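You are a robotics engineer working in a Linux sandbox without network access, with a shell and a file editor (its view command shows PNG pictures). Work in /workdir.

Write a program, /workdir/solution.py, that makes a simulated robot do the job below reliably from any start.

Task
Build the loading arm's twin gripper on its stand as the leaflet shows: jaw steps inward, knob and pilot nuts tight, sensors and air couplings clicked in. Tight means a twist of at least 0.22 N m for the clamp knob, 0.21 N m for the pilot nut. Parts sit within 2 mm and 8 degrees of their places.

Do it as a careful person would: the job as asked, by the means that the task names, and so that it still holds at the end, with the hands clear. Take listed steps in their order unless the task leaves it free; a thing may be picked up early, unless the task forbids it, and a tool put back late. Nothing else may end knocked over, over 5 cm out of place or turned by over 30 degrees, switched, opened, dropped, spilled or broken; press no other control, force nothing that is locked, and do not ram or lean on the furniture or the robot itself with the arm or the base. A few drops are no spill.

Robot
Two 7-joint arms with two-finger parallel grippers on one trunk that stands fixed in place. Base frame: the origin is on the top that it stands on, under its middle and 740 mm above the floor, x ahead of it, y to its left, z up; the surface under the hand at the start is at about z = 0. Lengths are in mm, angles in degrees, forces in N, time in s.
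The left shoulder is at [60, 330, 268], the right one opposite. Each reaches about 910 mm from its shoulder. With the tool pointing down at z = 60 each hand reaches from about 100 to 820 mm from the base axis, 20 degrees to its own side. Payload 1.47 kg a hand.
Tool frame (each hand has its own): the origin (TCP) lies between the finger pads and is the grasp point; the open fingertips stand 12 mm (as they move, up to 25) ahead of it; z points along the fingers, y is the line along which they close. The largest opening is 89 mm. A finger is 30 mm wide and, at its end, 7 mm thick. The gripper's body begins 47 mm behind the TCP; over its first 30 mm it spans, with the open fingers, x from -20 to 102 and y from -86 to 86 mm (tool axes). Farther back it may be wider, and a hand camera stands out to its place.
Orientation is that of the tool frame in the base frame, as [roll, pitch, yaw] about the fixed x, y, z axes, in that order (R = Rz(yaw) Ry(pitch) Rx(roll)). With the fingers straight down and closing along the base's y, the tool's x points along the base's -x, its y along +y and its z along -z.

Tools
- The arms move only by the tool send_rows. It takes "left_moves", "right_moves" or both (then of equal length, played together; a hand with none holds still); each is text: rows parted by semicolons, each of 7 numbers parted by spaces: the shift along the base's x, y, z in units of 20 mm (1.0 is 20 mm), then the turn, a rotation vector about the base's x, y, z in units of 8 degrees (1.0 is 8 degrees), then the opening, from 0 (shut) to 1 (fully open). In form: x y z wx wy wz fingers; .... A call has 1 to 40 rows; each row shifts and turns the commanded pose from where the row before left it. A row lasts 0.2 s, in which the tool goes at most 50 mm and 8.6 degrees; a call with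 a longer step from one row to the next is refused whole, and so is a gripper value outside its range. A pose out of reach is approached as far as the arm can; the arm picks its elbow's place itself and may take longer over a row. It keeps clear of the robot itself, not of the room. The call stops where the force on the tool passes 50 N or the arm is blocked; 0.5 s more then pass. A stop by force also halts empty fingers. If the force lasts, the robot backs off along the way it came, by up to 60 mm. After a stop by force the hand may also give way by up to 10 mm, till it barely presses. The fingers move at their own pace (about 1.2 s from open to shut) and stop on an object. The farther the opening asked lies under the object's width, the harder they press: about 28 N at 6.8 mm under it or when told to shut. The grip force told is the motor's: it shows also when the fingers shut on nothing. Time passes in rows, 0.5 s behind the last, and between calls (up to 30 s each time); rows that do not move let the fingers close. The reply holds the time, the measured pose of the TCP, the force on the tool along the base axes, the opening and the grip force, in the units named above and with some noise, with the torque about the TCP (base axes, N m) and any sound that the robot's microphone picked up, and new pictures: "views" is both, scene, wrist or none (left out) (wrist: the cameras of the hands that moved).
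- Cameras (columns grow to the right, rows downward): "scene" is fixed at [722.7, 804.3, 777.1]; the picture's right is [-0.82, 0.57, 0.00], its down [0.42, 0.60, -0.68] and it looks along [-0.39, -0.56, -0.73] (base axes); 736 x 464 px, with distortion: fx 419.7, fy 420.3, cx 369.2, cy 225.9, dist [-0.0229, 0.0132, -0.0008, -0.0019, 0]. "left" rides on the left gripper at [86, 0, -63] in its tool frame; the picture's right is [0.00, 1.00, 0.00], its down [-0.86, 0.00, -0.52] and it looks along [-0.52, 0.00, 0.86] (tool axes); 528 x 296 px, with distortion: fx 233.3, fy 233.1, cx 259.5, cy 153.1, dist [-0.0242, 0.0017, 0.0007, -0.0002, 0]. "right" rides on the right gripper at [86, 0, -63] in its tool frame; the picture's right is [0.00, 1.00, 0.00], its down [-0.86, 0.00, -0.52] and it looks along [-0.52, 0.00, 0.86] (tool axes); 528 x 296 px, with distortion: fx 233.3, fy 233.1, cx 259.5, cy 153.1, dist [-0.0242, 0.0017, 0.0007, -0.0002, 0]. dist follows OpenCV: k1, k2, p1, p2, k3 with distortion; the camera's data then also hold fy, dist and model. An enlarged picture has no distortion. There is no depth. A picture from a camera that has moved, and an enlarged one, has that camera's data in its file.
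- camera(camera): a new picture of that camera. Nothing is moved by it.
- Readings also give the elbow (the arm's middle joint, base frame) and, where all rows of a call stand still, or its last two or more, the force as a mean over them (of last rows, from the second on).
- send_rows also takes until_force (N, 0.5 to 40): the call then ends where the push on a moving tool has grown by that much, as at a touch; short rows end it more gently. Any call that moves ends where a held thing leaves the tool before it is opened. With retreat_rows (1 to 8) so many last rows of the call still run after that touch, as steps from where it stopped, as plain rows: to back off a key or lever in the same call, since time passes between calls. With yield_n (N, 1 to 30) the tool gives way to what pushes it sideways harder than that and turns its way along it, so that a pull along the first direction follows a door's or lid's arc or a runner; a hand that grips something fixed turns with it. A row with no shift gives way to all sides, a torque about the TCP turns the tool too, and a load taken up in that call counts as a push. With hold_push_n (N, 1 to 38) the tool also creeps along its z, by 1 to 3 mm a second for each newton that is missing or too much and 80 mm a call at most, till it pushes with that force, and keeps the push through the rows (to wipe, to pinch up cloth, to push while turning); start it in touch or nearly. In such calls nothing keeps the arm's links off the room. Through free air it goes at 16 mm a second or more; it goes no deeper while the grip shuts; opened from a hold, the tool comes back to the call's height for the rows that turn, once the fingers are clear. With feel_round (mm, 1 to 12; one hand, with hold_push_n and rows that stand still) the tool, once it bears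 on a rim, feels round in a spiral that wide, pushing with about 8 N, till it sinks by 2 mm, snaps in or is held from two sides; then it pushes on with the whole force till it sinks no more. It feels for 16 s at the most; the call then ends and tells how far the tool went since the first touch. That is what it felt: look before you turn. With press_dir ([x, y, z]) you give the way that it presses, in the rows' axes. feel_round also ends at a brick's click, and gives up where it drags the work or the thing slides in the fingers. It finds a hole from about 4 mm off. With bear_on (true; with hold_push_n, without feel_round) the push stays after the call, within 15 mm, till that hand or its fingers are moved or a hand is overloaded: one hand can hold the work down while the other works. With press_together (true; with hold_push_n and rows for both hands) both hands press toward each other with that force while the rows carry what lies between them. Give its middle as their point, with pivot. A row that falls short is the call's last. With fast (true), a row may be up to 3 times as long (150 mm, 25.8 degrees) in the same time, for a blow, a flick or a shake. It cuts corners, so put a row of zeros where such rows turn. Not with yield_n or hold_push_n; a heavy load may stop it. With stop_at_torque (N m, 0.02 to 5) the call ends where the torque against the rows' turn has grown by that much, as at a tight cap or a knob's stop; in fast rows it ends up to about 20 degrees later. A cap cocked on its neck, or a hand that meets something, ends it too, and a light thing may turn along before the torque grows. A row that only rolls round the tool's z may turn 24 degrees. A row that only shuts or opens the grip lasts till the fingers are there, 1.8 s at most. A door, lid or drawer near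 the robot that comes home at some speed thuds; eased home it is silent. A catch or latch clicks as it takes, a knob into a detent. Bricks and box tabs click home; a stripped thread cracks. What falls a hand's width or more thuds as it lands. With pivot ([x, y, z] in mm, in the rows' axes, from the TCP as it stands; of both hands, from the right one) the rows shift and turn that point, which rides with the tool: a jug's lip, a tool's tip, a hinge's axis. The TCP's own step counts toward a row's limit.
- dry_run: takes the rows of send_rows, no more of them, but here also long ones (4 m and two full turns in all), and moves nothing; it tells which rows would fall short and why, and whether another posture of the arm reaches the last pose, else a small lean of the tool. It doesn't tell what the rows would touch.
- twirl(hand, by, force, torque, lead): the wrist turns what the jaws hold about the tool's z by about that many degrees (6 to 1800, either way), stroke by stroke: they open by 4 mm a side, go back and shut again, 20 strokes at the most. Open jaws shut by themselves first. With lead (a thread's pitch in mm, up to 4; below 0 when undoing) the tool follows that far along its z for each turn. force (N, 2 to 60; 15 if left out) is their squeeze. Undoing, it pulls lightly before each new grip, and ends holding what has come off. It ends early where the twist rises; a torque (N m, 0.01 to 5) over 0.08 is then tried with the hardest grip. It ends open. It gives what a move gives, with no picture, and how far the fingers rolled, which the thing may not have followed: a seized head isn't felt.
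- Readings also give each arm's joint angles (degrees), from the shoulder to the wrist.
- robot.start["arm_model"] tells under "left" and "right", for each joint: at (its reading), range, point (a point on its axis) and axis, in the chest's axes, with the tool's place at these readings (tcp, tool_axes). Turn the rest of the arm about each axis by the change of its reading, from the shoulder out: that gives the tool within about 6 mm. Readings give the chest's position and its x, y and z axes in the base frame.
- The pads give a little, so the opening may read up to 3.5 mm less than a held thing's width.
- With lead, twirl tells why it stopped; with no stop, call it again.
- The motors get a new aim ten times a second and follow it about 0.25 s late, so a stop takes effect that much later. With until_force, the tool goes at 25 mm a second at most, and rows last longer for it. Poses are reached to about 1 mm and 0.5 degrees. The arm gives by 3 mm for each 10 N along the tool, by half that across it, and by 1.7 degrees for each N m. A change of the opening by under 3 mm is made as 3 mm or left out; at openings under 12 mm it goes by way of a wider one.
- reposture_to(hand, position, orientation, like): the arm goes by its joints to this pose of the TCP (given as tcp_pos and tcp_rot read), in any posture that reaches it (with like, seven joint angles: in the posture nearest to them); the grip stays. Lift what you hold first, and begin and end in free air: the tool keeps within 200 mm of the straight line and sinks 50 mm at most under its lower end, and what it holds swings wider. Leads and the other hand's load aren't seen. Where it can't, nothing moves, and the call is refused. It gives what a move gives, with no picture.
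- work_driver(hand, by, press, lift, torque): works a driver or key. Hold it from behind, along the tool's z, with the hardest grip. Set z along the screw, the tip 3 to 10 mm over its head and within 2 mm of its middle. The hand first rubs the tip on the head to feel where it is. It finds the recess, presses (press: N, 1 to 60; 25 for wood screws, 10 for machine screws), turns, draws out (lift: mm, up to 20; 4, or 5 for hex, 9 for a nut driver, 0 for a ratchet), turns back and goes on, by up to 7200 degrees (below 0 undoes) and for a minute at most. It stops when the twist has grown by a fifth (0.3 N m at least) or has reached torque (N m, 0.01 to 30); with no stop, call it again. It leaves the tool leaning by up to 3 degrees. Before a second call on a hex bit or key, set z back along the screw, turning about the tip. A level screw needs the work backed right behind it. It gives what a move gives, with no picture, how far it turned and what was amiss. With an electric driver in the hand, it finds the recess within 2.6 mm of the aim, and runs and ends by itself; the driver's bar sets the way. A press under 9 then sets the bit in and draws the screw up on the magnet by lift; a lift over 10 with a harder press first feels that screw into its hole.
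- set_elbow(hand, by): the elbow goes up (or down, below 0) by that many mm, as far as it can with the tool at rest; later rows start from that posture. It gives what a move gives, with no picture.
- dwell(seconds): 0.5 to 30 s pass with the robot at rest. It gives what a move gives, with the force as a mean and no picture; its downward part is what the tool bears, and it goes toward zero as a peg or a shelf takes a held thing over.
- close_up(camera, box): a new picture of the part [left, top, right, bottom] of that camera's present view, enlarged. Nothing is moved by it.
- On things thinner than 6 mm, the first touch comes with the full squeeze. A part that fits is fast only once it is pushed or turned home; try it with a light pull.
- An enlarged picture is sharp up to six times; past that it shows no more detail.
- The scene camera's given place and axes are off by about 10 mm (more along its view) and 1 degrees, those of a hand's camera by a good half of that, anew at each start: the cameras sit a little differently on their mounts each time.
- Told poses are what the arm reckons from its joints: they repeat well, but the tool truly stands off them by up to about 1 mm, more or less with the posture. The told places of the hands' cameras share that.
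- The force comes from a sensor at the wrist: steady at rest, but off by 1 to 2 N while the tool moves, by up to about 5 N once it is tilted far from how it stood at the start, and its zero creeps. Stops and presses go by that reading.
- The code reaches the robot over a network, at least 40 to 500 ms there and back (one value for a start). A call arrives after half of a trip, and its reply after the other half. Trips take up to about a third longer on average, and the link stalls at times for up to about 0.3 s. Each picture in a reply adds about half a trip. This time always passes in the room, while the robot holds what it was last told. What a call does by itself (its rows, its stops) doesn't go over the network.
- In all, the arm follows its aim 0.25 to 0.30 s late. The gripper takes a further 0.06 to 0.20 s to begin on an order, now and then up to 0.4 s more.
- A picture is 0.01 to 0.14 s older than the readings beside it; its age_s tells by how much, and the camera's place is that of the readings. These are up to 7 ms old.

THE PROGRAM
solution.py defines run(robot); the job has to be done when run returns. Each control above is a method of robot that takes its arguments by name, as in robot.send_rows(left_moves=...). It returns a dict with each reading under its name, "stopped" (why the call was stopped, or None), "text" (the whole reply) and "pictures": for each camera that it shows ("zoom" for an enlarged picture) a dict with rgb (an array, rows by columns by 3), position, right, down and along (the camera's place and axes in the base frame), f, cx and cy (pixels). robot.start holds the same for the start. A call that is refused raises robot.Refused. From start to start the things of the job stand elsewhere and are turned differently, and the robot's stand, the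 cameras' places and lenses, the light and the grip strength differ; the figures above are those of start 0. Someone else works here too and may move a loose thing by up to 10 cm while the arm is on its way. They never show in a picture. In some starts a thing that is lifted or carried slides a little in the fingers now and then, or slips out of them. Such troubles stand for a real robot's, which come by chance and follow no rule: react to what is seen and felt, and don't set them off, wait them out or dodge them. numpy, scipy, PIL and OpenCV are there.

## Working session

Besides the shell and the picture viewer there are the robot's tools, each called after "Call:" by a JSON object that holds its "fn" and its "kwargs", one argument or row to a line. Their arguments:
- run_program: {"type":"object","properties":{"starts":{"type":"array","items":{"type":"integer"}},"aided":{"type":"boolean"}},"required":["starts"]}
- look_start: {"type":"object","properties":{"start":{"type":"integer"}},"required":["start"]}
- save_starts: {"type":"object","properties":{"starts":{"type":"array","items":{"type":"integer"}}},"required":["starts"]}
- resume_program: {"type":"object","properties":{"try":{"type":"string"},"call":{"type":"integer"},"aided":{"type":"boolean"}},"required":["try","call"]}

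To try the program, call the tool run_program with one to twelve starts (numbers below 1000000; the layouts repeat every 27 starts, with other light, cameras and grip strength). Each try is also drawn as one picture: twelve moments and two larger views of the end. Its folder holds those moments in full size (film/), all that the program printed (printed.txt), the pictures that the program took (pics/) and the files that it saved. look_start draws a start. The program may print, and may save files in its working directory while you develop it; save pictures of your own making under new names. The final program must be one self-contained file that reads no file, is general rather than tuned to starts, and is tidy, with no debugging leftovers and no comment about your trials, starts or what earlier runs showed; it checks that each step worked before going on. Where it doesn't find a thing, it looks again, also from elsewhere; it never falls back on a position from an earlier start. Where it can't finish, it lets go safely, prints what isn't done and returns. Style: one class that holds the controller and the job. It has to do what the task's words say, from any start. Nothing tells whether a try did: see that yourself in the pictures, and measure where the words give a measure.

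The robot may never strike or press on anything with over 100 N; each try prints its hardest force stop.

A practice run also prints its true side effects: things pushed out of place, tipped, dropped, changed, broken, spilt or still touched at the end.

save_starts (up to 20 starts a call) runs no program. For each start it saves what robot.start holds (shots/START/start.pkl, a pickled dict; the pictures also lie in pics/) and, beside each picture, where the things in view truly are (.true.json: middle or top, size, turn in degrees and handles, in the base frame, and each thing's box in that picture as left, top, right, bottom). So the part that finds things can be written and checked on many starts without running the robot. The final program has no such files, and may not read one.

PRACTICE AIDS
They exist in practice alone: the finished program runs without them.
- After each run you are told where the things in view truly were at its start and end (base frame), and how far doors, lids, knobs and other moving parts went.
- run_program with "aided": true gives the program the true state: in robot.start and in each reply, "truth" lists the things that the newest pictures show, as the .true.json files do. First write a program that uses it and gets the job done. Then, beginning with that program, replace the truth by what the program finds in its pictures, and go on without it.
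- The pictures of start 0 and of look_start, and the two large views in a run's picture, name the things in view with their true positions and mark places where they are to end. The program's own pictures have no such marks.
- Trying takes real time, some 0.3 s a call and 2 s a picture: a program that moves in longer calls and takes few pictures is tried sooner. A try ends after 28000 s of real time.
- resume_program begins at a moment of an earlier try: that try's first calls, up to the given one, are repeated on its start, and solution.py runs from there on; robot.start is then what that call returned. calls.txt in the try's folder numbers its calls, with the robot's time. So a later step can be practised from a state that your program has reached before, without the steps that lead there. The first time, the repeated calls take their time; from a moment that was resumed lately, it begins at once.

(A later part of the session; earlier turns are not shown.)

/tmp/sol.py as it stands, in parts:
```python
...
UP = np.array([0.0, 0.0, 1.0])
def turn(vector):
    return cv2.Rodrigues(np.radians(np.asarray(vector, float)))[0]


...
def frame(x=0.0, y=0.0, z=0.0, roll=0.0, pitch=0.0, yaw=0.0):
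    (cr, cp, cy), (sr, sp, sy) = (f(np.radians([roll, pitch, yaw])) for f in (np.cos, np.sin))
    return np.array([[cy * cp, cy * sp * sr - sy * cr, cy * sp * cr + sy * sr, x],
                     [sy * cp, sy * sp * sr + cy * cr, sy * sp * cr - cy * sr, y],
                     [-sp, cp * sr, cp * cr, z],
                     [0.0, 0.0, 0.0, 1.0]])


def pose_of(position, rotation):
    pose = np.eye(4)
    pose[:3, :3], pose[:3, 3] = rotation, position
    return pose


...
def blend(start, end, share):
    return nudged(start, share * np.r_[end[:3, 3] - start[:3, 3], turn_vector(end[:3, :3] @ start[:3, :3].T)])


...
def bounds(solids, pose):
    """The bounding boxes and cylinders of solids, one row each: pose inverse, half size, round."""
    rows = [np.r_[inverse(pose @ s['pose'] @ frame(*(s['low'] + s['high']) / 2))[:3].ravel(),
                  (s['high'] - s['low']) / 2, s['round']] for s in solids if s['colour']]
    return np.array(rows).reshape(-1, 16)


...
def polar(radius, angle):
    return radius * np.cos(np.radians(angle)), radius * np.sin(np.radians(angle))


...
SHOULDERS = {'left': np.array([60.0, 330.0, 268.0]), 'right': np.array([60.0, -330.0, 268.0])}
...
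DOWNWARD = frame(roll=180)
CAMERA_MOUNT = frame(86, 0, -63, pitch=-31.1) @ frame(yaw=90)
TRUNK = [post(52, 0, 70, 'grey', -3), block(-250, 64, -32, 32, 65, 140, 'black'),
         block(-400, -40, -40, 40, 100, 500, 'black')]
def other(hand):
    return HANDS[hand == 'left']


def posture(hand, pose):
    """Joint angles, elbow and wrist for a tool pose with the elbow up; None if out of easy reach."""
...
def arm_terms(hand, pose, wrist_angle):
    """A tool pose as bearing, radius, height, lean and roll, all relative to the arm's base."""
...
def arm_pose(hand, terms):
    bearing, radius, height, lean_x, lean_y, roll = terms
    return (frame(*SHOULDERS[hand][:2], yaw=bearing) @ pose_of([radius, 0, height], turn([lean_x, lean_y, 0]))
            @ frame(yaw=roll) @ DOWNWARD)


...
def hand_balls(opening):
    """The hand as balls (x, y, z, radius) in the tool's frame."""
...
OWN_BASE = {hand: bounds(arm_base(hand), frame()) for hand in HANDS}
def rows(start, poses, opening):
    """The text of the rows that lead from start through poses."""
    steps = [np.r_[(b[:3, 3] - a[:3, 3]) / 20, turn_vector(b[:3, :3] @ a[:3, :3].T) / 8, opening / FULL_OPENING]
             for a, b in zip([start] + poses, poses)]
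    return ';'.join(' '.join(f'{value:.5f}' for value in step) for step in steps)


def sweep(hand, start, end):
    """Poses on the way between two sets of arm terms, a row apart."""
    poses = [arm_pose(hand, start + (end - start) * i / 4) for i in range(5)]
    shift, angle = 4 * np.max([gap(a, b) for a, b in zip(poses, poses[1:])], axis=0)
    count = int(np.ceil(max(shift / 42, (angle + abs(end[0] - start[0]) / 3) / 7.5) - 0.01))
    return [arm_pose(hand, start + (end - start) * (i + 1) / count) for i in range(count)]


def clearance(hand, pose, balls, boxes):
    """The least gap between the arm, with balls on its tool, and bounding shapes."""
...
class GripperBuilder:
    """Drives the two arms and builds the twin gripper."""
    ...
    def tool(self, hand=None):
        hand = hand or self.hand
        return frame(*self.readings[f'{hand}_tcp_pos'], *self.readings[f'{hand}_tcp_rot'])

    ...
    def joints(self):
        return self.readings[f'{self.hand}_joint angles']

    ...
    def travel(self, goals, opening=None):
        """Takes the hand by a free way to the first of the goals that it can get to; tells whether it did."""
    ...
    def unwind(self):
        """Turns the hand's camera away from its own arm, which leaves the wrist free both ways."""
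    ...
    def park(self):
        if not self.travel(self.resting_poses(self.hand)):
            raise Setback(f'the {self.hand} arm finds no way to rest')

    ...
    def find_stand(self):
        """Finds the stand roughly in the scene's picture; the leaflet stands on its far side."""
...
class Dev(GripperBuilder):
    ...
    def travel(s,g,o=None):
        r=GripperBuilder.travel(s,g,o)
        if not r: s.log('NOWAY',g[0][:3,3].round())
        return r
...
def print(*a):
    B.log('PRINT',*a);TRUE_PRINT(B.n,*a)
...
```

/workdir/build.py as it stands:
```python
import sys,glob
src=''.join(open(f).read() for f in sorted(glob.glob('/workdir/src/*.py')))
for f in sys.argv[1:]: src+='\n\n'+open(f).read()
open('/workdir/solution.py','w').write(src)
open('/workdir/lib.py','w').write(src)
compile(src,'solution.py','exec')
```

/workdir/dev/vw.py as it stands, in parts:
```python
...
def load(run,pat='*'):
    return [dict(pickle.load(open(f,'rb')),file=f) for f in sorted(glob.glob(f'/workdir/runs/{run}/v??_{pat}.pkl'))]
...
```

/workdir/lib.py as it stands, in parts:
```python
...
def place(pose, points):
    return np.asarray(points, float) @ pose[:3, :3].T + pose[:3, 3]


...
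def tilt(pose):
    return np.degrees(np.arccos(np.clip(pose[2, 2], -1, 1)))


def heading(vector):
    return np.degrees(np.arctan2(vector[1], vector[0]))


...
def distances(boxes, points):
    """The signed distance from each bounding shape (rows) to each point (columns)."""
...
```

View /workdir/v/a.png

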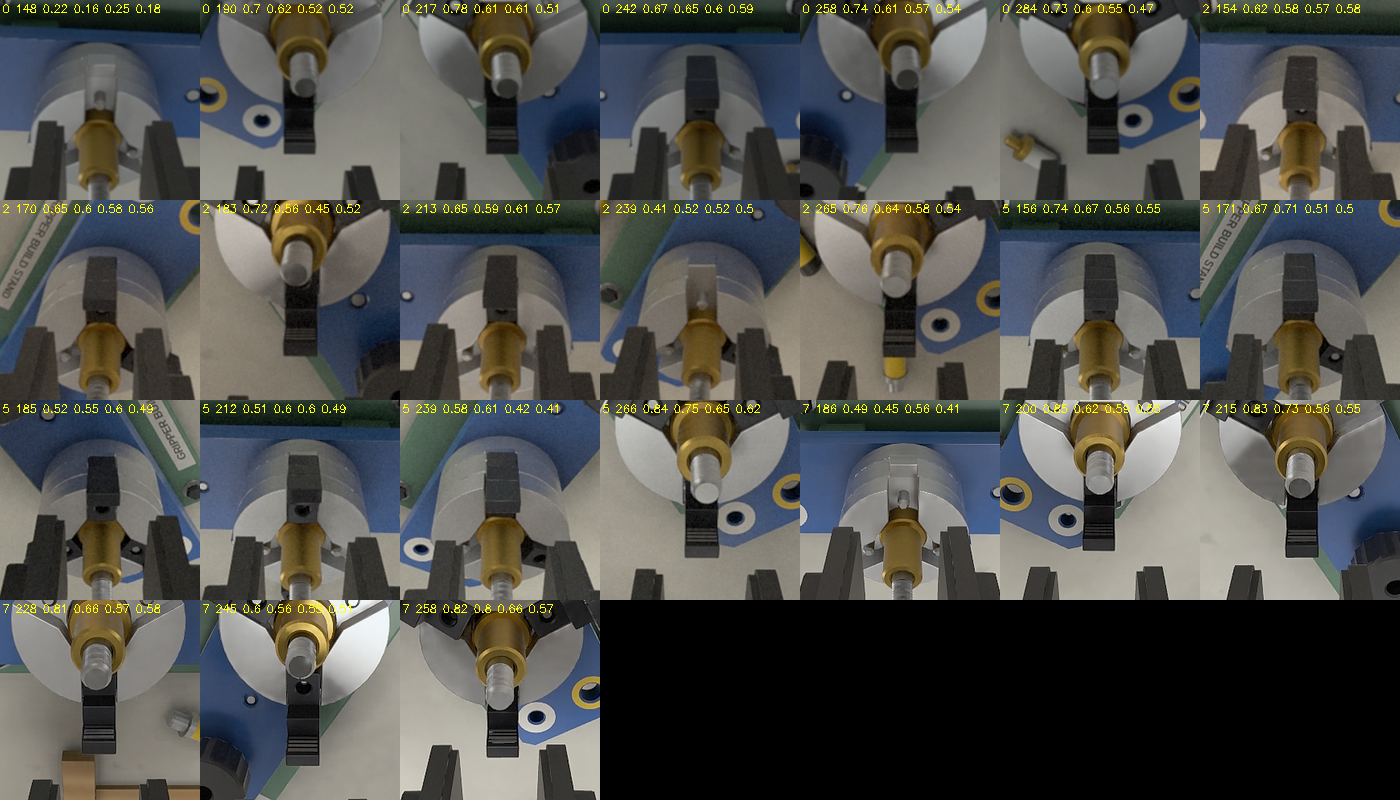

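```bash
cd /workdir && for r in 012_start0 012_start2; do echo == $r; grep -E "SEARCH|^[0-9]+ [0-9]+     " runs/$r/log.txt | head -2 | cut -c1-1500; grep -v " \. " runs/$r/log.txt | awk '$1>440' | head -30 | cut -c1-200; done
```

```text
== 012_start0
50 124 SEARCH left 414 {'rack': 1, 'rest': 1, 'bar': 1, 'knob': 1, 'body': 2, 'piston': 2, 'jaw': 6, 'cover': 2, 'nut': 2, 'coupling': 2, 'sensor': 2}
50 124     bar[  2 111  12] y177 t0 e0.75 c0.00; rack[300  96   0] y0 t0 e0.69 c0.00; rest[  1 141   0] y0 t0 e0.71 c0.00; cover[-399  -94    0] y134 t0 e0.70 c0.93; cover[-262  124    0] y134 t0 e0.77 c0.87; piston[-235  -24    0] y134 t0 e0.73 c0.64; body[-146 -111    0] y162 t0 e0.38 c0.80; body[ -38 -111    0] y167 t0 e0.57 c0.93; jaw[  49 -129    0] y11 t0 e0.67 c0.79; jaw[ 108 -133    0] y-136 t0 e0.68 c0.78; sensor[103 204   9] y45 t93 e0.55 c0.81; jaw[239 234   0] y90 t0 e0.52 c0.78; sensor[221 185   9] y90 t93 e0.57 c0.80; jaw[299 223   0] y9 t0 e0.60 c0.83; piston[-351  126    0] y134 t0 e0.71 c0.80; coupling[140 -93   9] y-160 t93 e0.67 c0.33; knob[474  96   0] y134 t0 e0.63 c0.95; nut[287   0   0] y134 t0 e0.57 c0.96; nut[506  21   0] y134 t0 e0.51 c0.56; jaw[385 -23   0] y-135 t0 e0.54 c0.61; coupling[  64 -228    9] y-119 t93 e0.52 c0.46; jaw[363 284  13] y151 t90 e0.46 c0.87
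447 1843 INSPECT coupling[-306 -224    9] y-45 t93 e0.00 c0.00 -> coupling[-307 -223    9] y-45 t93 e0.68 c0.58
447 1843 GRASP left coupling direct cost 86 lean 63 open 23 [468.8 573.1  26.7]
455 1871 HELD  [-0.1 -0.   0. ] [ 0. -0.  0.] 0.55
455 1871 STAND [0.69 0.09 0.49] 0.06
455 1871 SEAT [239.5  91.1  70.7] lean 29
463 1886 STAND [0.74 0.71 0.47] 0.03
463 1886 CHECK coupling [(0.66, [0.5, 0.3]), (0.35, [3.2, 0.1]), (0.31, [6.1, 0.1]), (0.22, [9.3, 0.1])]
463 1886 STEP 18 sensor real 3855 cpu 291
466 1896 INSPECT sensor[218 184   9] y93 t93 e0.68 c0.83 -> sensor[219 184   9] y93 t93 e0.54 c0.89
466 1896 GRASP left sensor move cost 116 lean 3 open 23 [317.8 -65.   28. ]
479 1932 INSPECT sensor[-314 -188    9] y-103 t93 e0.00 c0.00 -> sensor[-314 -188    9] y74 t93 e0.67 c0.88
479 1932 GRASP left sensor direct cost 75 lean 62 open 23 [433.8 593.4  26.4]
485 1948 HELD  [-0.1 -0.  -0. ] [ 0. -0.  0.] 0.52
485 1948 STAND [ 0.14 -0.75  0.44] 0.16
485 1948 SEAT [501.1 290.5  75. ] lean 29
493 1964 STAND [-0.51 -0.78  0.48] 0.19
493 1964 CHECK sensor [(0.67, [0.4, 0.2]), (0.37, [3.2, 0.1]), (0.35, [5.9, 0.1]), (0.26, [9.3, 0.0])]
493 1964 STEP 19 sensor real 3956 cpu 300
522 2033 SEARCH left 414 {'rack': 1, 'rest': 1, 'jaw': 1, 'sensor': 1}
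522 2033     rack[300  96   0] y0 t0 e0.69 c0.00; rest[  1 141   0] y0 t0 e0.71 c0.00; jaw[-129  108   16] y-50 t136 e0.63 c0.85; sensor[103 204   9] y45 t93 e0.56 c0.76
546 2118 SEARCH right 414 {'rack': 1, 'rest': 1, 'jaw': 1, 'sensor': 1}
546 2118     rack[300  96   0] y0 t0 e0.69 c0.00; rest[  1 141   0] y0 t0 e0.71 c0.00; sensor[ 97 212   9] y57 t93 e0.73 c0.78; jaw[-115   94   16] y130 t136 e0.61 c0.86
578 2216 SEARCH left 414 {'rack': 1, 'rest': 1, 'jaw': 1, 'sensor': 1}
578 2216     rack[300  96   0] y0 t0 e0.69 c0.00; rest[  1 141   0] y0 t0 e0.71 c0.00; sensor[ 97 212   9] y57 t93 e0.73 c0.78; jaw[-129  107   16] y-48 t136 e0.55 c0.85
604 2276 NOWAY [  46. -590.  280.]
604 2276 NOWAY [  23. -628.  260.]
604 2276 NOWAY [  -1. -624.  260.]
607 2283 SEARCH right 414 {'rack': 1, 'rest': 1, 'jaw': 1, 'sensor': 1}
607 2283     rack[300  96   0] y0 t0 e0.69 c0.00; rest[  1 141   0] y0 t0 e0.71 c0.00; sensor[ 97 212   9] y57 t93 e0.73 c0.78; jaw[-129  107   16] y-48 t136 e0.55 c0.85
607 2283 PRINT Setback: no sensor is found that can be taken.
== 012_start2
52 106 SEARCH left 412 {'rack': 1, 'bar': 1, 'knob': 1, 'body': 2, 'piston': 2, 'jaw': 6, 'cover': 2, 'nut': 2, 'coupling': 2, 'sensor': 2}
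52 106     bar[  0 140  12] y0 t0 e0.73 c0.00; rack[300  96   0] y0 t0 e0.68 c0.00; jaw[ 274 -209    0] y-72 t0 e0.66 c0.85; knob[327 -61   0] y135 t0 e0.65 c0.94; jaw[245 194   0] y-18 t0 e0.61 c0.80; coupling[187 203  10] y-44 t93 e0.67 c0.46; nut[314 136   0] y135 t0 e0.45 c0.73; body[-224 -154    0] y137 t0 e0.47 c0.54; piston[-144 -130    0] y135 t0 e0.69 c0.64; body[-374  173    0] y-152 t0 e0.50 c0.85; nut[377 140   0] y135 t0 e0.62 c0.93; coupling[333 215  10] y-50 t93 e0.67 c0.28; jaw[  13 -168    0] y-159 t0 e0.64 c0.81; sensor[ 58 -67   9] y-179 t93 e0.65 c0.74; jaw[  31 -104    0] y85 t0 e0.59 c0.81; jaw[ 117 -119    0] y-42 t0 e0.62 c0.84; sensor[194 -71   9] y-28 t93 e0.70 c0.77; cover[-263  152    0] y135 t0 e0.67 c0.96; jaw[-44 -90   0] y-69 t0 e0.65 c0.56; piston[82 72  0] y135 t0 e0.64 c0.72; cover[-232   54    0] y135 t0 e0.72 c0.90
445 1525 HELD SLID [-0.  -0.   1.3] [ 0.  -2.3  0. ] 0.64
445 1525 STAND [-0.21 -0.49  0.88] 0.15
445 1525 SEAT [501.4 361.2  77. ] lean 27
453 1539 STAND [-0.15 -0.33  1.07] 0.13
453 1539 CHECK sensor [(0.65, [0.3, 0.2]), (0.4, [3.1, 0.2]), (0.39, [5.8, 0.1]), (0.28, [9.3, 0.2])]
453 1539 STEP 19 sensor real 3357 cpu 211
483 1582 SEARCH left 412 {'rack': 1, 'rest': 1, 'jaw': 1, 'sensor': 1}
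483 1582     rack[300  96   0] y0 t0 e0.68 c0.00; rest[  0 140   0] y0 t0 e0.61 c0.00; sensor[ 57 -69   9] y179 t93 e0.46 c0.67; jaw[  47 -115    6] y-132 t90 e0.65 c0.87
485 1601 INSPECT jaw[  47 -115    6] y-132 t90 e0.65 c0.87 -> jaw[  47 -116    6] y-133 t90 e0.72 c0.93
485 1601 GRASP left jaw move cost 67 lean 19 open 36 [241.5 317.3  30.5]
524 1668 SEARCH left 412 {'rack': 1, 'rest': 1, 'jaw': 1, 'sensor': 1}
524 1668     rack[300  96   0] y0 t0 e0.68 c0.00; rest[  0 140   0] y0 t0 e0.61 c0.00; sensor[ 59 -68   9] y-178 t93 e0.63 c0.81; jaw[-246 -146    6] y-104 t90 e0.67 c0.87
545 1738 SEARCH right 412 {'rack': 1, 'rest': 1, 'jaw': 2, 'sensor': 1}
545 1738     rack[300  96   0] y0 t0 e0.68 c0.00; rest[  0 140   0] y0 t0 e0.61 c0.00; sensor[ 59 -68   9] y-178 t93 e0.63 c0.81; jaw[-246 -146    6] y-104 t90 e0.67 c0.87; jaw[160  -2  16] y105 t136 
576 1810 SEARCH left 412 {'rack': 1, 'rest': 1, 'jaw': 2, 'sensor': 1}
576 1810     rack[300  96   0] y0 t0 e0.68 c0.00; rest[  0 140   0] y0 t0 e0.61 c0.00; sensor[ 59 -68   9] y-178 t93 e0.63 c0.81; jaw[160  -2  16] y105 t136 e0.43 c0.59; jaw[-246 -146    6] y-106 t90 
578 1837 NOWAY [ 196. -109.  280.]
602 1869 NOWAY [310. 343. 236.]
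602 1869 SEARCH right 412 {'rack': 1, 'rest': 1, 'jaw': 2, 'sensor': 1}
602 1869     rack[300  96   0] y0 t0 e0.68 c0.00; rest[  0 140   0] y0 t0 e0.61 c0.00; sensor[ 59 -68   9] y-178 t93 e0.63 c0.81; jaw[-246 -146    6] y-106 t90 e0.60 c0.83; jaw[162   8   0] y-90 t0 e0
602 1869 PRINT Setback: no sensor is found that can be taken.
604 1889 STEP 19 sensor real 3824 cpu 338
639 1947 SEARCH left 412 {'rack': 1, 'rest': 1, 'body': 1, 'jaw': 2, 'sensor': 1}
639 1947     rack[300  96   0] y0 t0 e0.68 c0.00; rest[  0 140   0] y0 t0 e0.61 c0.00; sensor[ 59 -68   9] y-178 t93 e0.63 c0.81; jaw[-246 -146    6] y-106 t90 e0.60 c0.83; jaw[162   8   0] y-90 t0 e0
669 2023 SEARCH right 412 {'rack': 1, 'rest': 1, 'jaw': 1, 'sensor': 1}
669 2023     rack[300  96   0] y0 t0 e0.68 c0.00; rest[  0 140   0] y0 t0 e0.61 c0.00; sensor[ 59 -68   9] y-178 t93 e0.63 c0.81; jaw[-246 -146    6] y-106 t90 e0.60 c0.83
704 2115 SEARCH left 412 {'rack': 1, 'rest': 1, 'jaw': 1, 'sensor': 1}
704 2115     rack[300  96   0] y0 t0 e0.68 c0.00; rest[  0 140   0] y0 t0 e0.61 c0.00; sensor[ 59 -68   9] y-178 t93 e0.63 c0.81; jaw[-246 -146    6] y-106 t90 e0.59 c0.83
724 2157 NOWAY [  87. -164.  222.]
727 2161 SEARCH right 412 {'rack': 1, 'rest': 1, 'jaw': 1, 'nut': 1, 'sensor': 1}
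```

```bash
cd /workdir && echo == 0; awk '$1>=326 && $1<=392' runs/012_start0/log.txt | cut -c1-170 | head -60; echo == 5;  awk '$1>=320 && $1<=345' runs/012_start5/log.txt | cut -c1-200 | head -40; awk '$1>=498 && $1<=512' runs/012_start5/log.txt | cut -c1-200 | head -30
```

```text
== 0
326 1274  . send_ 5  [427.2 258.3 175.6] F [-0.4, 0.1, -0.1] w 41.6 J3 1 J7 -36 
327 1274 STAND [-0.29 -0.14  0.28] 0.02
327 1274 CHECK nut [(0.5, [0.4, 0.2]), (0.39, [1.8, 0.4]), (0.27, [5.2, 0.3]), (0.12, [9.2, 0.2])]
327 1274 STEP 15 nut real 2759 cpu 202
328 1283  . send_ 19  [  70.9 -167.7   97.8] F [-0.5, 0.1, -0.1] w 88.4 J3 35 J7 54 ['left OOR: row 17 (row 17: the arm would meet the other arm; short by 5.0 mm and 0.0 
329 1285  . set_e 1 {'by': 250} [  71.  -167.5   97.9] F [-0.6, 0.4, 0.0] w 88.4 J3 35 J7 54 ['left OOR: row 1']
329 1285 NOWAY [  25. -175.   93.]
330 1286  . send_ 3  [  71.  -167.5   97.8] F [-0.6, 0.3, 0.0] w 37.2 J3 35 J7 54 ['left OOR: row 1 (row 1: the arm would meet the other arm; short by 23.0 mm and 0.0 deg
331 1288  . set_e 1 {'by': 250} [  71.  -167.6   97.8] F [-0.5, 0.5, -0.1] w 37.2 J3 35 J7 54 ['left OOR: row 1']
331 1288 NOWAY [  25. -175.   93.]
332 1295  . send_ 18  [  25.4 -168.2   93.6] F [-0.8, 0.4, 0.1] w 88.8 J3 49 J7 -23 ['left OOR: row 17 (row 17: the arm would meet the other arm; short by 6.0 mm and 0.0 
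333 1296  . set_e 1 {'by': 250} [  24.6 -168.1   94. ] F [-0.8, 0.5, 0.1] w 88.8 J3 41 J7 -27 ['left OOR: row 1']
333 1296 NOWAY [  25. -175.   93.]
334 1298  . send_ 2  [  24.6 -168.    93.8] F [-0.8, 0.4, 0.1] w 36.4 J3 41 J7 -27 ['left OOR: row 1 (row 1: the arm would meet the other arm; short by 7.0 mm and 0.0 deg
335 1300  . set_e 1 {'by': 250} [  24.8 -168.    93.9] F [-0.5, 0.5, 0.1] w 36.4 J3 24 J7 -34 ['left OOR: row 1']
335 1300 NOWAY [  25. -175.   93.]
336 1304  . send_ 11  [  24.7 -168.    93.8] F [-0.3, 0.3, 0.2] w 88.4 J3 24 J7 -35 ['left OOR: row 1 (row 1: the arm would meet the other arm; short by 1.0 mm and 6.0 de
336 1304 NOWAY [  25. -175.   93.]
337 1306  . send_ 11  [  24.7 -168.    93.8] F [-0.4, 0.4, 0.3] w 37.6 J3 24 J7 -35 ['left OOR: row 1 (row 1: the arm would meet the other arm; short by 1.0 mm and 7.0 de
337 1306 NOWAY [  25. -175.   93.]
338 1315  . send_ 28  [  25.4 -163.8   94.8] F [-0.5, 0.0, 0.1] w 88.4 J3 4 J7 124 ['left OOR: row 27 (row 27: the arm would meet the other arm; short by 11.0 mm and 0.0 
338 1315 NOWAY [  25. -175.   93.]
339 1317  . send_ 2  [  25.4 -163.4   94.6] F [-0.5, 0.1, 0.0] w 37.2 J3 4 J7 124 ['left OOR: row 1 (row 1: the arm would meet the other arm; short by 11.0 mm and 0.0 deg
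339 1317 NOWAY [  25. -175.   93.]
340 1329  . send_ 40  [  26.5 -149.3   93.9] F [-0.6, 0.2, 0.2] w 88.8 J3 41 J7 -149 
341 1330  . send_ 3  [  25.8 -166.1   93.8] F [-0.6, 0.3, 0.1] w 88.8 J3 40 J7 -148 ['left OOR: row 2 (row 2: the arm would meet the other arm; short by 9.0 mm and 0.0 de
342 1332  . set_e 1 {'by': 250} [  25.3 -166.2   93.4] F [-0.4, 0.3, 0.2] w 88.8 J3 25 J7 -153 ['left OOR: row 1']
342 1332 NOWAY [  25. -175.   93.]
343 1334  . send_ 2  [  25.3 -165.9   93. ] F [-0.5, 0.3, 0.2] w 36.8 J3 25 J7 -153 ['left OOR: row 1 (row 1: the arm would meet the other arm; short by 9.0 mm and 0.0 de
344 1335  . set_e 1 {'by': 250} [  25.3 -165.9   93. ] F [-0.5, 0.3, 0.2] w 36.8 J3 25 J7 -153 ['left OOR: row 1']
344 1335 NOWAY [  25. -175.   93.]
345 1339  . send_ 21  [  25.4 -167.3   93.7] F [-0.9, 0.1, 0.2] w 88.8 J3 19 J7 -130 ['left OOR: row 4 (row 4: the arm would meet the other arm; short by 0.0 mm and 5.0 d
345 1339 NOWAY [  25. -175.   93.]
346 1341  . send_ 18  [  25.5 -167.3   93.5] F [-0.9, 0.2, 0.3] w 50.8 J3 19 J7 -130 ['left OOR: row 1 (row 1: the arm would meet the other arm; short by 0.0 mm and 7.0 d
346 1341 NOWAY [  25. -175.   93.]
347 1351  . send_ 34  [  26.7 -152.3   93.3] F [-0.5, 0.4, 0.1] w 88.8 J3 -2 J7 78 ['left OOR: row 33 (row 33: the arm would meet the other arm; short by 23.0 mm and 0.0 
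347 1351 NOWAY [  25. -175.   93.]
348 1353  . send_ 2  [  26.6 -152.2   93.1] F [-0.6, 0.3, 0.0] w 36.8 J3 -2 J7 78 ['left OOR: row 1 (row 1: the arm would meet the other arm; short by 22.0 mm and 0.0 deg
348 1353 NOWAY [  25. -175.   93.]
349 1367  . send_ 27  [  25.4 -165.9   92.8] F [-0.5, 0.1, 0.0] w 88.8 J3 15 J7 -81 ['left OOR: row 26 (row 26: the arm would meet the other arm; short by 9.0 mm and 0.0 
349 1367 NOWAY [  25. -175.   93.]
350 1369  . send_ 2  [  25.6 -165.7   93. ] F [-0.6, 0.3, -0.1] w 36.4 J3 15 J7 -81 ['left OOR: row 1 (row 1: the arm would meet the other arm; short by 9.0 mm and 0.0 de
350 1369 NOWAY [  25. -175.   93.]
351 1384  . send_ 37  [  25.4 -166.1   92.6] F [-1.1, 0.1, 0.0] w 88.8 J3 -12 J7 150 ['left OOR: row 36 (row 36: the arm would meet the other arm; short by 9.0 mm and 0.0
351 1384 NOWAY [  25. -175.   93.]
352 1386  . send_ 2  [  25.8 -167.5   92.6] F [-0.8, 0.3, 0.2] w 47.6 J3 -12 J7 150 ['left OOR: row 1 (row 1: the arm would meet the other arm; short by 8.0 mm and 0.0 de
352 1386 NOWAY [  25. -175.   93.]
353 1409  . send_ 40  [ 59.9 710.2 740.9] F [0.7, 2.8, -1.7] w 36.8 J3 -17 J7 40 
354 1410  . send_ 1  [ 59.1 710.3 740.3] F [0.4, 2.7, -1.3] w 36.8 J3 -17 J7 40 
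355 1414  . send_ 17  [345.7 162.  165.6] F [-0.6, 0.5, 0.4] w 88.8 J3 13 J7 3 
358 1419  . send_ 11  [406.8 241.3 171. ] F [-0.1, 0.7, 0.3] w 88.8 J3 0 J7 68 
361 1424  . send_ 10  [330.8 134.2 170.4] F [-0.1, 1.1, 0.3] w 88.8 J3 -7 J7 124 
364 1432  . send_ 29  [368.6 103.3 156.7] F [0.0, 1.7, 0.4] w 88.8 J3 11 J7 -100 
367 1437  . send_ 11  [410.4 241.3 181.3] F [0.1, 0.7, 0.3] w 88.8 J3 12 J7 -132 
369 1437 CAL right [ 5.2 -8.4 -0.2] [367.6 198.3  -0.1] -134.99
369 1437 NOWAY [  20. -170.   92.]
369 1437 NOWAY [  20. -170.   92.]
369 1437 PRINT Setback: no nut can be got.
370 1446  . send_ 1  [410.4 241.1 181.2] F [0.3, 0.7, 0.2] w 88.8 J3 12 J7 -132 
371 1447  . send_ 2  [410.3 241.  190.6] F [-0.2, 0.9, 0.1] w 88.8 J3 12 J7 -132 
== 5
320 1113  . send_ 5  [427.9 327.4 182.7] F [-0.3, 0.7, -0.2] w 41.7 J3 -30 J7 -30 
321 1113 STAND [ 0.01 -0.35  0.63] 0.11
321 1113 CHECK nut [(0.59, [0.4, 0.2]), (0.53, [1.7, 0.3]), (0.29, [5.2, 0.3]), (0.15, [9.1, 0.1])]
321 1113 STEP 15 nut real 2510 cpu 180
322 1126  . send_ 9  [159.6 276.7  98.6] F [0.3, 0.9, -0.3] w 88.7 J3 -12 J7 9 ["left OOR: row 8 (row 8: the arm would meet the robot's body; short by 15.0 mm and 2.0 degrees)"]
322 1126 NOWAY [146. 280.  95.]
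323 1127  . send_ 2  [152.  279.4 100.5] F [8.5, 5.7, 10.5] w 38.8 J3 -10 J7 11 
323 1127 NOWAY [146. 280.  95.]
324 1142  . send_ 10  [143.2 273.6  90.6] F [0.2, 0.8, 0.5] w 88.7 J3 -4 J7 -5 ["stopped in row 8 (left hand): the arm was blocked (arm near the robot's body); the commanded pose is now the measured o
324 1142 NOWAY [147. 270.  92.]
325 1143  . send_ 4  [145.5 269.6  92.8] F [1.1, -6.4, 2.7] w 37.2 J3 -3 J7 -6 ["left OOR: row 1 (row 1: the arm would meet the robot's body; short by 1.0 mm and 3.0 degrees)"]
325 1143 NOWAY [147. 270.  92.]
326 1158  . send_ 14  [146.  277.2  91.2] F [0.2, 0.7, -0.2] w 88.7 J3 -11 J7 4 ["stopped in row 7 (left hand): the arm was blocked (arm near the robot's body); the commanded pose is now the measured 
326 1158 NOWAY [149. 283.  94.]
327 1160  . send_ 9  [149.7 277.5  92.7] F [7.1, 1.5, 1.4] w 38.1 J3 -11 J7 5 ["left OOR: row 1 (row 1: the arm would meet the robot's body; short by 0.0 mm and 4.0 degrees)"]
327 1160 NOWAY [149. 283.  94.]
327 1160 NOWAY [143. 275.  94.]
328 1178  . send_ 29  [148.7 269.3 162.5] F [-0.1, 0.2, 1.0] w 37.6 J3 11 J7 -29 ["left OOR: row 25 (row 25: the arm would meet the robot's body; short by 12.0 mm and 0.0 degrees)"]
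328 1178 NOWAY [143. 275.  94.]
329 1195  . send_ 14  [146.6 278.1 107. ] F [0.2, 0.8, 0.1] w 88.4 J3 -4 J7 2 ["left OOR: row 12 (row 12: the arm would meet the robot's body; short by 5.0 mm and 7.0 degrees)"]
329 1195 NOWAY [146. 280.  95.]
330 1196  . send_ 4  [147.1 278.7 103.3] F [1.2, 1.4, 1.1] w 37.2 J3 -5 J7 5 ["stopped in row 3 (left hand): the arm was blocked (arm near the robot's body); the commanded pose is now the measured one
330 1196 NOWAY [146. 280.  95.]
331 1228  . send_ 27  [ 59.1 709.3 739.9] F [-0.6, 0.2, 1.0] w 36.7 J3 -19 J7 33 
332 1233  . send_ 18  [348.9 230.  165.8] F [-0.6, 0.9, -0.9] w 88.7 J3 8 J7 3 
335 1235  . send_ 6  [361.8 284.1 191. ] F [-0.6, 1.1, -0.8] w 88.7 J3 -2 J7 47 
338 1239  . send_ 15  [333.4 204.  169.5] F [-0.3, 0.7, -0.6] w 88.7 J3 -10 J7 124 
341 1246  . send_ 29  [371.7 176.4 155.6] F [0.0, 0.5, -0.9] w 88.7 J3 23 J7 -91 
344 1249  . send_ 4  [456.  256.9 185.4] F [-0.4, 0.2, -0.7] w 88.7 J3 19 J7 -82 
498 2469  . send_ 10  [151.8 278.5  92.2] F [2.3, -0.1, -0.8] w 36.7 J3 -12 J7 70 ["right OOR: row 1 (row 1: the arm would meet the robot's body; short by 1.0 mm and 5.0 degrees)"]
498 2469 NOWAY [146. 285.  92.]
499 2487  . send_ 24  [144.1 231.3  92.7] F [-0.1, -0.1, -0.9] w 88.4 J3 -15 J7 74 ['right OOR: row 2 (row 2: the arm would meet the other arm; short by 20.0 mm and 3.0 degrees)']
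499 2487 NOWAY [141. 268.  91.]
500 2489  . send_ 23  [144.1 231.3  92.6] F [-0.3, -0.1, -1.0] w 37.2 J3 -15 J7 74 ['right OOR: row 1 (row 1: the arm would meet the other arm; short by 29.0 mm and 4.0 degrees)']
500 2489 NOWAY [141. 268.  91.]
500 2489 PRINT Setback: no nut can be got.
501 2490  . send_ 1  [144.1 231.3  92.6] F [-0.2, 0.0, -0.9] w 45.2 J3 -15 J7 74 
502 2490  . send_ 6  [144.1 231.3  92.6] F [-0.1, -0.1, -0.7] w 45.2 J3 -15 J7 74 ['right OOR: row 1 (row 1: the arm would meet the other arm; short by 4.0 mm and 0.0 degrees)']
503 2492  . send_ 20  [144.1 231.4  92.6] F [-0.1, -0.1, -0.9] w 45.2 J3 -15 J7 74 ['right OOR: row 1 (row 1: the arm would meet the other arm; short by 40.0 mm and 5.0 degrees)']
504 2492  . send_ 21  [144.1 231.3  92.6] F [-0.1, -0.1, -1.0] w 45.2 J3 -15 J7 74 ['right OOR: row 1 (row 1: the arm would meet the other arm; short by 42.0 mm and 5.0 degrees)']
505 2493  . send_ 18  [144.1 231.3  92.6] F [0.0, 0.1, -1.0] w 45.2 J3 -15 J7 74 ['right OOR: row 1 (row 1: the arm would meet the other arm; short by 42.0 mm and 7.0 degrees)']
506 2494  . send_ 19  [144.1 231.3  92.6] F [-0.1, 0.0, -0.9] w 45.2 J3 -15 J7 74 ['right OOR: row 1 (row 1: the arm would meet the other arm; short by 38.0 mm and 7.0 degrees)']
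507 2495  . send_ 18  [144.1 231.3  92.6] F [0.0, 0.2, -0.8] w 45.2 J3 -15 J7 74 ['right OOR: row 1 (row 1: the arm would meet the other arm; short by 40.0 mm and 7.0 degrees)']
508 2496  . send_ 23  [144.1 231.4  92.6] F [0.0, 0.0, -0.9] w 45.2 J3 -15 J7 74 ['right OOR: row 1 (row 1: the arm would meet the other arm; short by 43.0 mm and 4.0 degrees)']
508 2496 NOWAY [329. -61. 740.]
508 2496 PRINT Setback: the right arm finds no way to rest.
509 2497  . send_ 1  [144.2 231.3  92.6] F [-0.2, -0.1, -0.8] w 53.2 J3 -15 J7 74 
510 2498  . send_ 6  [144.2 231.3  92.6] F [0.0, 0.0, -0.8] w 53.2 J3 -15 J7 74 ['right OOR: row 1 (row 1: the arm would meet the other arm; short by 4.0 mm and 0.0 degrees)']
511 2499  . send_ 1  [144.2 231.3  92.5] F [-0.2, 0.1, -1.0] w 61.2 J3 -15 J7 74 
512 2500  . send_ 6  [144.2 231.3  92.5] F [-0.1, -0.1, -0.9] w 61.2 J3 -15 J7 74 ['right OOR: row 1 (row 1: the arm would meet the other arm; short by 4.0 mm and 0.0 degrees)']
```

```bash
cd /workdir && cat > dev/h_self.py <<'E'
import pickle
def run(robot):
    np.set_printoptions(precision=1,suppress=True)
    B=GripperBuilder(robot);B.find_stand()
    for B.hand in (B.main,B.side): B.unwind()
    B.park();B.hand=h=B.main;B.mounts[h]=CAMERA_MOUNT
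    rnd=np.random.default_rng(int(abs(B.tool(h)[0,3]*10)));out=[]
    inward=-1 if h=='left' else 1
    for target,centre,neutral in (('own',SHOULDERS[h],[inward*20,380,260,0,0,0]),('other',SHOULDERS[other(h)],[inward*60,450,260,0,0,0]),('trunk',np.zeros(3),[inward*40,420,260,0,0,0])):
        ok=B.travel([arm_pose(h,neutral)],40)
        k=0
        while k<(170 if target!='trunk' else 70):
            a={'own':rnd.uniform(-110,110),'other':-inward*rnd.uniform(-10,100),'trunk':-inward*rnd.uniform(-40,90)}[target]
            d=np.r_[polar(1,a),0];z=rnd.choice([20,40,90,160])
            lean=rnd.choice([0,0,10,20,30,45,60]);ld=a+rnd.uniform(-100,100)
            R=turn(lean*np.r_[polar(1,ld+90),0])@frame(yaw=rnd.uniform(0,360))[:3,:3]@DOWNWARD[:3,:3]
            far=pose_of(centre*[1,1,0]+d*300+z*UP,R);near=pose_of(centre*[1,1,0]+d*60+z*UP,R)
            if posture(h,far) is None or posture(h,blend(far,near,.5)) is None: continue
            if clearance(h,far,hand_balls(40),np.vstack([bounds(TRUNK,frame()),OWN_BASE[other(h)]]))<50: continue
            way=sweep(h,arm_terms(h,B.aim[h],B.joints()[6]),arm_terms(h,far,posture(h,far)[0][6]))
            way=way[::-3][::-1]
            op=rnd.choice([25,45,89])
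            try: r=robot.dry_run(**{h+'_moves':rows(B.aim[h],way+[near],op)})
            except robot.Refused as e: print(e);k+=1;continue
            if len(out)<3: print(r)
            out.append(dict(hand=h,target=target,far=far,near=near,n=len(way),opening=op,text=r['text'],idle=B.tool(other(h)),idle_joints=B.readings[other(h)+'_joint angles']));k+=1
    pickle.dump(out,open('self.pk','wb'))
E
./py build.py dev/h_self.py; cp solution.py /tmp/sol.py; ./py build.py; cp /tmp/sol.py solution.py
```

```text
(no output)
```

Call:
{"fn": "run_program", "kwargs": {
  "starts": [0,7]
}}

```text
start 0: the program ran to its end; ended at 228 s after 418 calls; force stops 0; side effects: none; picture: runs/013_start0/film.png
truly, at the start (base frame, mm): carrier bar middle [445.0, 119.0, 55.0], turned 43.0 degrees; gripper body middle [392.0, 383.0, 18.0], turned 23.0 degrees; wedge piston middle [705.0, 358.0, 23.0], turned -174.0 degrees; jaw cover middle [640.0, 296.0, 12.0], turned 132.0 degrees; stepped jaw middle [241.0, 255.0, 15.0], turned -127.0 degrees; stepped jaw middle [366.0, -135.0, 15.0], turned -35.0 degrees; stepped jaw middle [323.0, -251.0, 15.0], turned -180.0 degrees; gripper body middle [318.0, 303.0, 18.0], turned -87.0 degrees; wedge piston middle [516.0, 381.0, 23.0], turned 125.0 degrees; jaw cover middle [583.0, 548.0, 12.0], turned 61.0 degrees; stepped jaw middle [77.0, -57.0, 15.0], turned 92.0 degrees; stepped jaw middle [197.0, 216.0, 15.0], turned 92.0 degrees; stepped jaw middle [314.0, -170.0, 15.0], turned -127.0 degrees; clamp knob middle [100.0, -204.0, 16.0], turned 79.0 degrees; pilot nut middle [24.0, -175.0, 11.0], turned -10.0 degrees; jaw sensor middle [327.0, -73.0, 7.0], turned -145.0 degrees
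truly, at the end (base frame, mm): carrier bar middle [445.0, 119.0, 55.0], turned 43.0 degrees; gripper body middle [392.0, 383.0, 18.0], turned 23.0 degrees; wedge piston middle [705.0, 358.0, 23.0], turned -174.0 degrees; jaw cover middle [640.0, 296.0, 12.0], turned 132.0 degrees; stepped jaw middle [241.0, 255.0, 15.0], turned -127.0 degrees; stepped jaw middle [366.0, -135.0, 15.0], turned -35.0 degrees; stepped jaw middle [323.0, -251.0, 15.0], turned -180.0 degrees; gripper body middle [318.0, 303.0, 18.0], turned -87.0 degrees; wedge piston middle [516.0, 381.0, 23.0], turned 125.0 degrees; jaw cover middle [583.0, 548.0, 12.0], turned 61.0 degrees; stepped jaw middle [77.0, -57.0, 15.0], turned 92.0 degrees; stepped jaw middle [197.0, 216.0, 15.0], turned 92.0 degrees; stepped jaw middle [314.0, -170.0, 15.0], turned -127.0 degrees; clamp knob middle [100.0, -204.0, 16.0], turned 79.0 degrees; pilot nut middle [24.0, -175.0, 11.0], turned -10.0 degrees; jaw sensor middle [327.0, -73.0, 7.0], turned -145.0 degrees
{'stopped': None, 'text': "left hand would fall short: row 6 (row 6: the arm would meet the robot's body; short by 79.0 mm and 0.0 degrees; no clear posture reaches the last pose from here)", 'left hand would fall short': "row 6 (row 6: the arm would meet the robot's body; short by 79.0 mm and 0.0 degrees; no clear posture reaches the last pose from here)", 'pictures': {}}
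{'stopped': None, 'text': "left hand would fall short: row 7 (row 7: the arm would meet the robot's body; short by 70.0 mm and 0.0 degrees; no clear posture reaches the last pose from here)", 'left hand would fall short': "row 7 (row 7: the arm would meet the robot's body; short by 70.0 mm and 0.0 degrees; no clear posture reaches the last pose from here)", 'pictures': {}}
{'stopped': None, 'text': "left hand would fall short: row 9 (row 9: the arm would meet the robot's body; short by 69.0 mm and 0.0 degrees; no clear posture reaches the last pose from here)", 'left hand would fall short': "row 9 (row 9: the arm would meet the robot's body; short by 69.0 mm and 0.0 degrees; no clear posture reaches the last pose from here)", 'pictures': {}}

start 7: the program ran to its end; ended at 156 s after 418 calls; force stops 0; side effects: none; picture: runs/013_start7/film.png
truly, at the start (base frame, mm): carrier bar middle [467.0, -170.0, 55.0], turned -45.0 degrees; gripper body middle [176.0, -232.0, 18.0], turned -90.0 degrees; wedge piston middle [47.0, -102.0, 23.0], turned -73.0 degrees; jaw cover middle [280.0, 23.0, 12.0], turned -174.0 degrees; stepped jaw middle [729.0, -226.0, 15.0], turned -117.0 degrees; stepped jaw middle [256.0, -499.0, 15.0], turned 104.0 degrees; stepped jaw middle [552.0, -372.0, 15.0], turned 121.0 degrees; gripper body middle [367.0, -383.0, 18.0], turned -20.0 degrees; wedge piston middle [186.0, -20.0, 23.0], turned 124.0 degrees; jaw cover middle [175.0, 136.0, 12.0], turned 20.0 degrees; stepped jaw middle [548.0, -478.0, 15.0], turned -71.0 degrees; stepped jaw middle [648.0, -267.0, 15.0], turned 140.0 degrees; stepped jaw middle [349.0, -494.0, 15.0], turned 164.0 degrees; clamp knob middle [802.0, -271.0, 16.0], turned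 76.0 degrees; pilot nut middle [616.0, -545.0, 11.0], turned 127.0 degrees; jaw sensor middle [764.0, -369.0, 7.0], turned -32.0 degrees
truly, at the end (base frame, mm): carrier bar middle [467.0, -170.0, 55.0], turned -45.0 degrees; gripper body middle [176.0, -232.0, 18.0], turned -90.0 degrees; wedge piston middle [47.0, -102.0, 23.0], turned -73.0 degrees; jaw cover middle [280.0, 23.0, 12.0], turned -174.0 degrees; stepped jaw middle [729.0, -226.0, 15.0], turned -117.0 degrees; stepped jaw middle [256.0, -499.0, 15.0], turned 104.0 degrees; stepped jaw middle [552.0, -372.0, 15.0], turned 121.0 degrees; gripper body middle [367.0, -383.0, 18.0], turned -20.0 degrees; wedge piston middle [186.0, -20.0, 23.0], turned 124.0 degrees; jaw cover middle [175.0, 136.0, 12.0], turned 20.0 degrees; stepped jaw middle [548.0, -478.0, 15.0], turned -71.0 degrees; stepped jaw middle [648.0, -267.0, 15.0], turned 140.0 degrees; stepped jaw middle [349.0, -494.0, 15.0], turned 164.0 degrees; clamp knob middle [802.0, -271.0, 16.0], turned 76.0 degrees; pilot nut middle [616.0, -545.0, 11.0], turned 127.0 degrees; jaw sensor middle [764.0, -369.0, 7.0], turned -32.0 degrees
{'stopped': None, 'text': "right hand would fall short: row 6 (row 6: the arm would meet the robot's body; short by 50.0 mm and 0.0 degrees; no clear posture reaches the last pose from here)", 'right hand would fall short': "row 6 (row 6: the arm would meet the robot's body; short by 50.0 mm and 0.0 degrees; no clear posture reaches the last pose from here)", 'pictures': {}}
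{'stopped': None, 'text': "right hand would fall short: row 11 (row 11: the arm would meet the robot's body; short by 113.0 mm and 0.0 degrees; no clear posture reaches the last pose from here)", 'right hand would fall short': "row 11 (row 11: the arm would meet the robot's body; short by 113.0 mm and 0.0 degrees; no clear posture reaches the last pose from here)", 'pictures': {}}
{'stopped': None, 'text': "right hand would fall short: row 5 (row 5: the arm would meet the robot's body; short by 56.0 mm and 0.0 degrees; no clear posture reaches the last pose from here)", 'right hand would fall short': "row 5 (row 5: the arm would meet the robot's body; short by 56.0 mm and 0.0 degrees; no clear posture reaches the last pose from here)", 'pictures': {}}
```

```bash
cd /workdir && cat > dev/t4.py <<'E'
from vw import *
import re,collections
S=[]
for run in ('013_start0','013_start7'):
    for o in pickle.load(open(f'/workdir/runs/{run}/self.pk','rb')):
        m=re.findall(r'row (\d+): ([^;]*); short by ([\d.]+) mm and ([\d.]+) deg',o['text'])
        if not m: o['why']='none';o['pose']=o['near'];S.append(o);continue
        row,why,s,a=m[0]
        if int(row)!=o['n']+1 or float(a)>1: o['why']='early';S.append(o);continue
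        o['why']=why;o['pose']=blend(o['near'],o['far'],float(s)/240);S.append(o)
print(collections.Counter((o['target'],o['why']) for o in S))
pickle.dump(S,open('/tmp/self.pk','wb'))
for tg in('own','other','trunk'):
    R=[]
    for o in S:
        if o['target']!=tg or 'would meet' not in o['why']: continue
        h=o['hand'];P=o['pose'];b=hand_balls(int(o['opening']));c=place(P,b[:,:3]);f=posture(h,P)
        box={'own':OWN_BASE[h],'other':OWN_BASE[other(h)],'trunk':bounds(TRUNK,frame())}[tg]
        d=distances(box,c)-b[:,3];i,j=np.unravel_index(d.argmin(),d.shape)
        ctr={'own':SHOULDERS[h],'other':SHOULDERS[other(h)],'trunk':np.zeros(3)}[tg]
        R.append((d.min(),h,i,b[j].round(),c[j,2].round(),f is not None,round(heading(P[:3,3]-ctr)),round(np.hypot(*(P[:2,3]-ctr[:2]))),P[2,3],round(180-tilt(P)),o['opening']))
    R.sort(key=lambda r:-r[0]);print(tg,len(R),np.percentile([r[0] for r in R],[0,10,25,50,75,90,100]).round())
    for r in R[:22]: print('  ',round(r[0]),*r[1:])
E
./py dev/t4.py
```

```text
Counter({('own', "the arm would meet the robot's body"): 324, ('other', "the arm would meet the robot's body"): 245, ('other', 'the arm would meet the other arm'): 95, ('trunk', "the arm would meet the robot's body"): 83, ('trunk', 'none'): 57, ('own', 'joint 4 at its end (1 is at the shoulder)'): 12, ('own', 'joint 2, 4 at its end (1 is at the shoulder)'): 3, ('own', 'joint 4, 7 at its end (1 is at the shoulder)'): 1})
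own 324 [-9.  8. 15. 21. 27. 34. 50.]
   50 left 1 [-42.  -8. -95.  17.] 116.0 False -14 144 20.0 20 45
   46 right 1 [  6. -22.  12.   4.] 92.0 True 2 122 90.0 45 25
   46 left 1 [14. 18. 24.  1.] 74.0 True -10 122 90.0 60 25
   44 right 1 [  0.  57. -50.   8.] 100.0 True -7 144 40.0 30 25
   43 left 1 [ 14. -50.  11.   1.] 52.0 True 5 119 20.0 60 89
   42 right 1 [-14. -46.  11.   1.] 170.0 True -21 102 160.0 60 89
   42 right 0 [-14.  46.  11.   1.] -9.0 True -2 112 20.0 60 89
   42 left 0 [  3. -46.  11.   1.] 39.0 True 13 118 20.0 60 89
   40 right 1 [  0. -57. -50.   8.] 83.0 True -13 129 20.0 60 25
   40 right 1 [  0.  65. -57.   8.] 96.0 False 13 132 20.0 30 45
   40 left 1 [  0. -57. -50.   8.] 86.0 False 33 132 20.0 20 25
   39 right 1 [  0. -57. -50.   8.] 106.0 True 39 130 40.0 45 25
   38 left 1 [-14.  46.  11.   1.] 95.0 True 63 108 90.0 45 89
   38 right 1 [-14.  46.  11.   1.] 101.0 True -98 100 90.0 60 89
   38 left 1 [-42.   8. -95.  17.] 98.0 False -30 129 40.0 45 25
   38 right 1 [  0. -57. -50.   8.] 86.0 True 37 113 90.0 60 25
   37 right 1 [-14. -50.  11.   1.] 72.0 True 29 117 40.0 60 89
   37 left 1 [-14.  18.  24.   1.] 81.0 True 43 117 90.0 30 25
   37 left 0 [-8. 24. 22.  1.] 38.0 True -4 121 40.0 45 45
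   37 left 1 [  0.  57. -50.   8.] 152.0 False 94 130 90.0 20 25
   37 right 1 [  0.  57. -50.   8.] 161.0 True 20 120 90.0 30 25
   37 left 1 [  0. -57. -50.   8.] 86.0 False 41 129 20.0 20 25
other 340 [ 1. 13. 17. 22. 27. 33. 58.]
   58 right 1 [  0.  80. -72.   8.] 232.0 True -72 165 160.0 0 89
   45 left 1 [-14. -46.  11.   1.] 115.0 True 45 105 90.0 45 89
   43 left 0 [ 14. -46.  11.   1.] 29.0 True 37 107 40.0 60 89
   42 right 1 [   0.  -24. -140.   38.] 180.0 True -5 149 40.0 0 25
   42 right 1 [  0. -57. -50.   8.] 90.0 True -7 154 40.0 0 25
   41 left 1 [  0.  57. -50.   8.] 70.0 True 50 149 20.0 0 25
   40 left 1 [-42.  -8. -95.  17.] 189.0 True 45 103 90.0 30 89
   40 left 1 [  0. -57. -50.   8.] 89.0 False 16 134 40.0 30 25
   39 left 1 [  0.  57. -50.   8.] 157.0 True 30 119 90.0 20 25
   39 right 1 [-14. -46.  11.   1.] 145.0 True -53 96 160.0 60 89
   38 right 1 [  0. -57. -50.   8.] 70.0 True -42 146 20.0 0 25
   37 left 1 [  0.  65. -57.   8.] 97.0 True 3 149 40.0 0 45
   37 left 1 [-14.  28.  22.   1.] 89.0 True -1 123 90.0 60 45
   36 left 1 [  0. -65. -57.   8.] 70.0 False -2 146 20.0 45 45
   36 left 1 [   0.   24. -140.   38.] 160.0 True 66 143 20.0 0 25
   36 left 1 [ -6. -54.  -1.   4.] 148.0 True 58 137 160.0 45 89
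   36 right 1 [-14. -28.  22.   1.] 72.0 True -36 116 90.0 20 45
   36 left 1 [ 92.   0. -79.  23.] 260.0 True 56 164 160.0 20 25
   36 left 1 [  0. -80. -72.   8.] 232.0 True 59 152 160.0 0 89
   35 left 1 [-14.  18.  24.   1.] 78.0 True 59 113 90.0 30 25
   35 left 1 [-14.  28.  22.   1.] 85.0 True 36 120 90.0 30 45
   35 left 0 [ 14. -18.  24.   1.] -0.0 True 48 126 20.0 10 25
trunk 83 [-44. -27. -25. -17.  -3.   5.  14.]
   14 right 1 [14. 18. 24.  1.] 136.0 True -43 99 160.0 0 25
   11 left 0 [-14.  18.  24.   1.] 39.0 True 3 93 40.0 45 25
   10 left 1 [ 14. -18.  24.   1.] 136.0 True -10 92 160.0 0 25
   10 left 1 [ 14. -14.  24.   1.] 136.0 True -14 92 160.0 0 25
   9 right 0 [-14. -18.  24.   1.] 28.0 True -40 90 20.0 60 25
   8 left 1 [  0. -22. -11.   4.] 58.0 False 18 92 40.0 60 25
   8 left 1 [  6. -22.   5.   4.] 55.0 True -16 89 40.0 60 25
   6 right 1 [ 92.   0. -79.  23.] 169.0 True -12 109 90.0 0 25
   5 right 1 [ 92.   0. -79.  23.] 100.0 True 10 162 40.0 60 89
   4 right 1 [-14.  28.  -7.   1.] 60.0 True -4 89 40.0 30 45
   4 left 0 [14. 50. 11.  1.] 50.0 True 20 92 20.0 60 89
   4 left 0 [-14. -28.  22.   1.] 29.0 True 34 91 40.0 20 45
   3 left 1 [14. 28.  1.  1.] 61.0 True 20 92 40.0 45 45
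   1 right 1 [ 14. -18.  24.   1.] 136.0 True -12 88 160.0 0 25
   1 right 0 [ 14. -18.  24.   1.] 18.0 True -53 79 20.0 45 25
   1 right 1 [ 92.   0. -79.  23.] 144.0 True -40 81 40.0 45 25
   0 right 1 [ 14.  46. -18.   1.] 90.0 True 24 80 40.0 60 89
   0 right 1 [ -8.  30. -24.   8.] 60.0 True 40 90 40.0 45 45
   -1 left 0 [-14. -28.  22.   1.] 26.0 True 44 88 20.0 45 45
   -1 right 1 [ 14. -14.  24.   1.] 136.0 True -28 79 160.0 20 25
   -3 left 1 [  0. -32. -13.   4.] 66.0 True 21 93 40.0 30 45
   -3 right 1 [-6. 32. -5.  4.] 64.0 True 25 92 40.0 60 45
```

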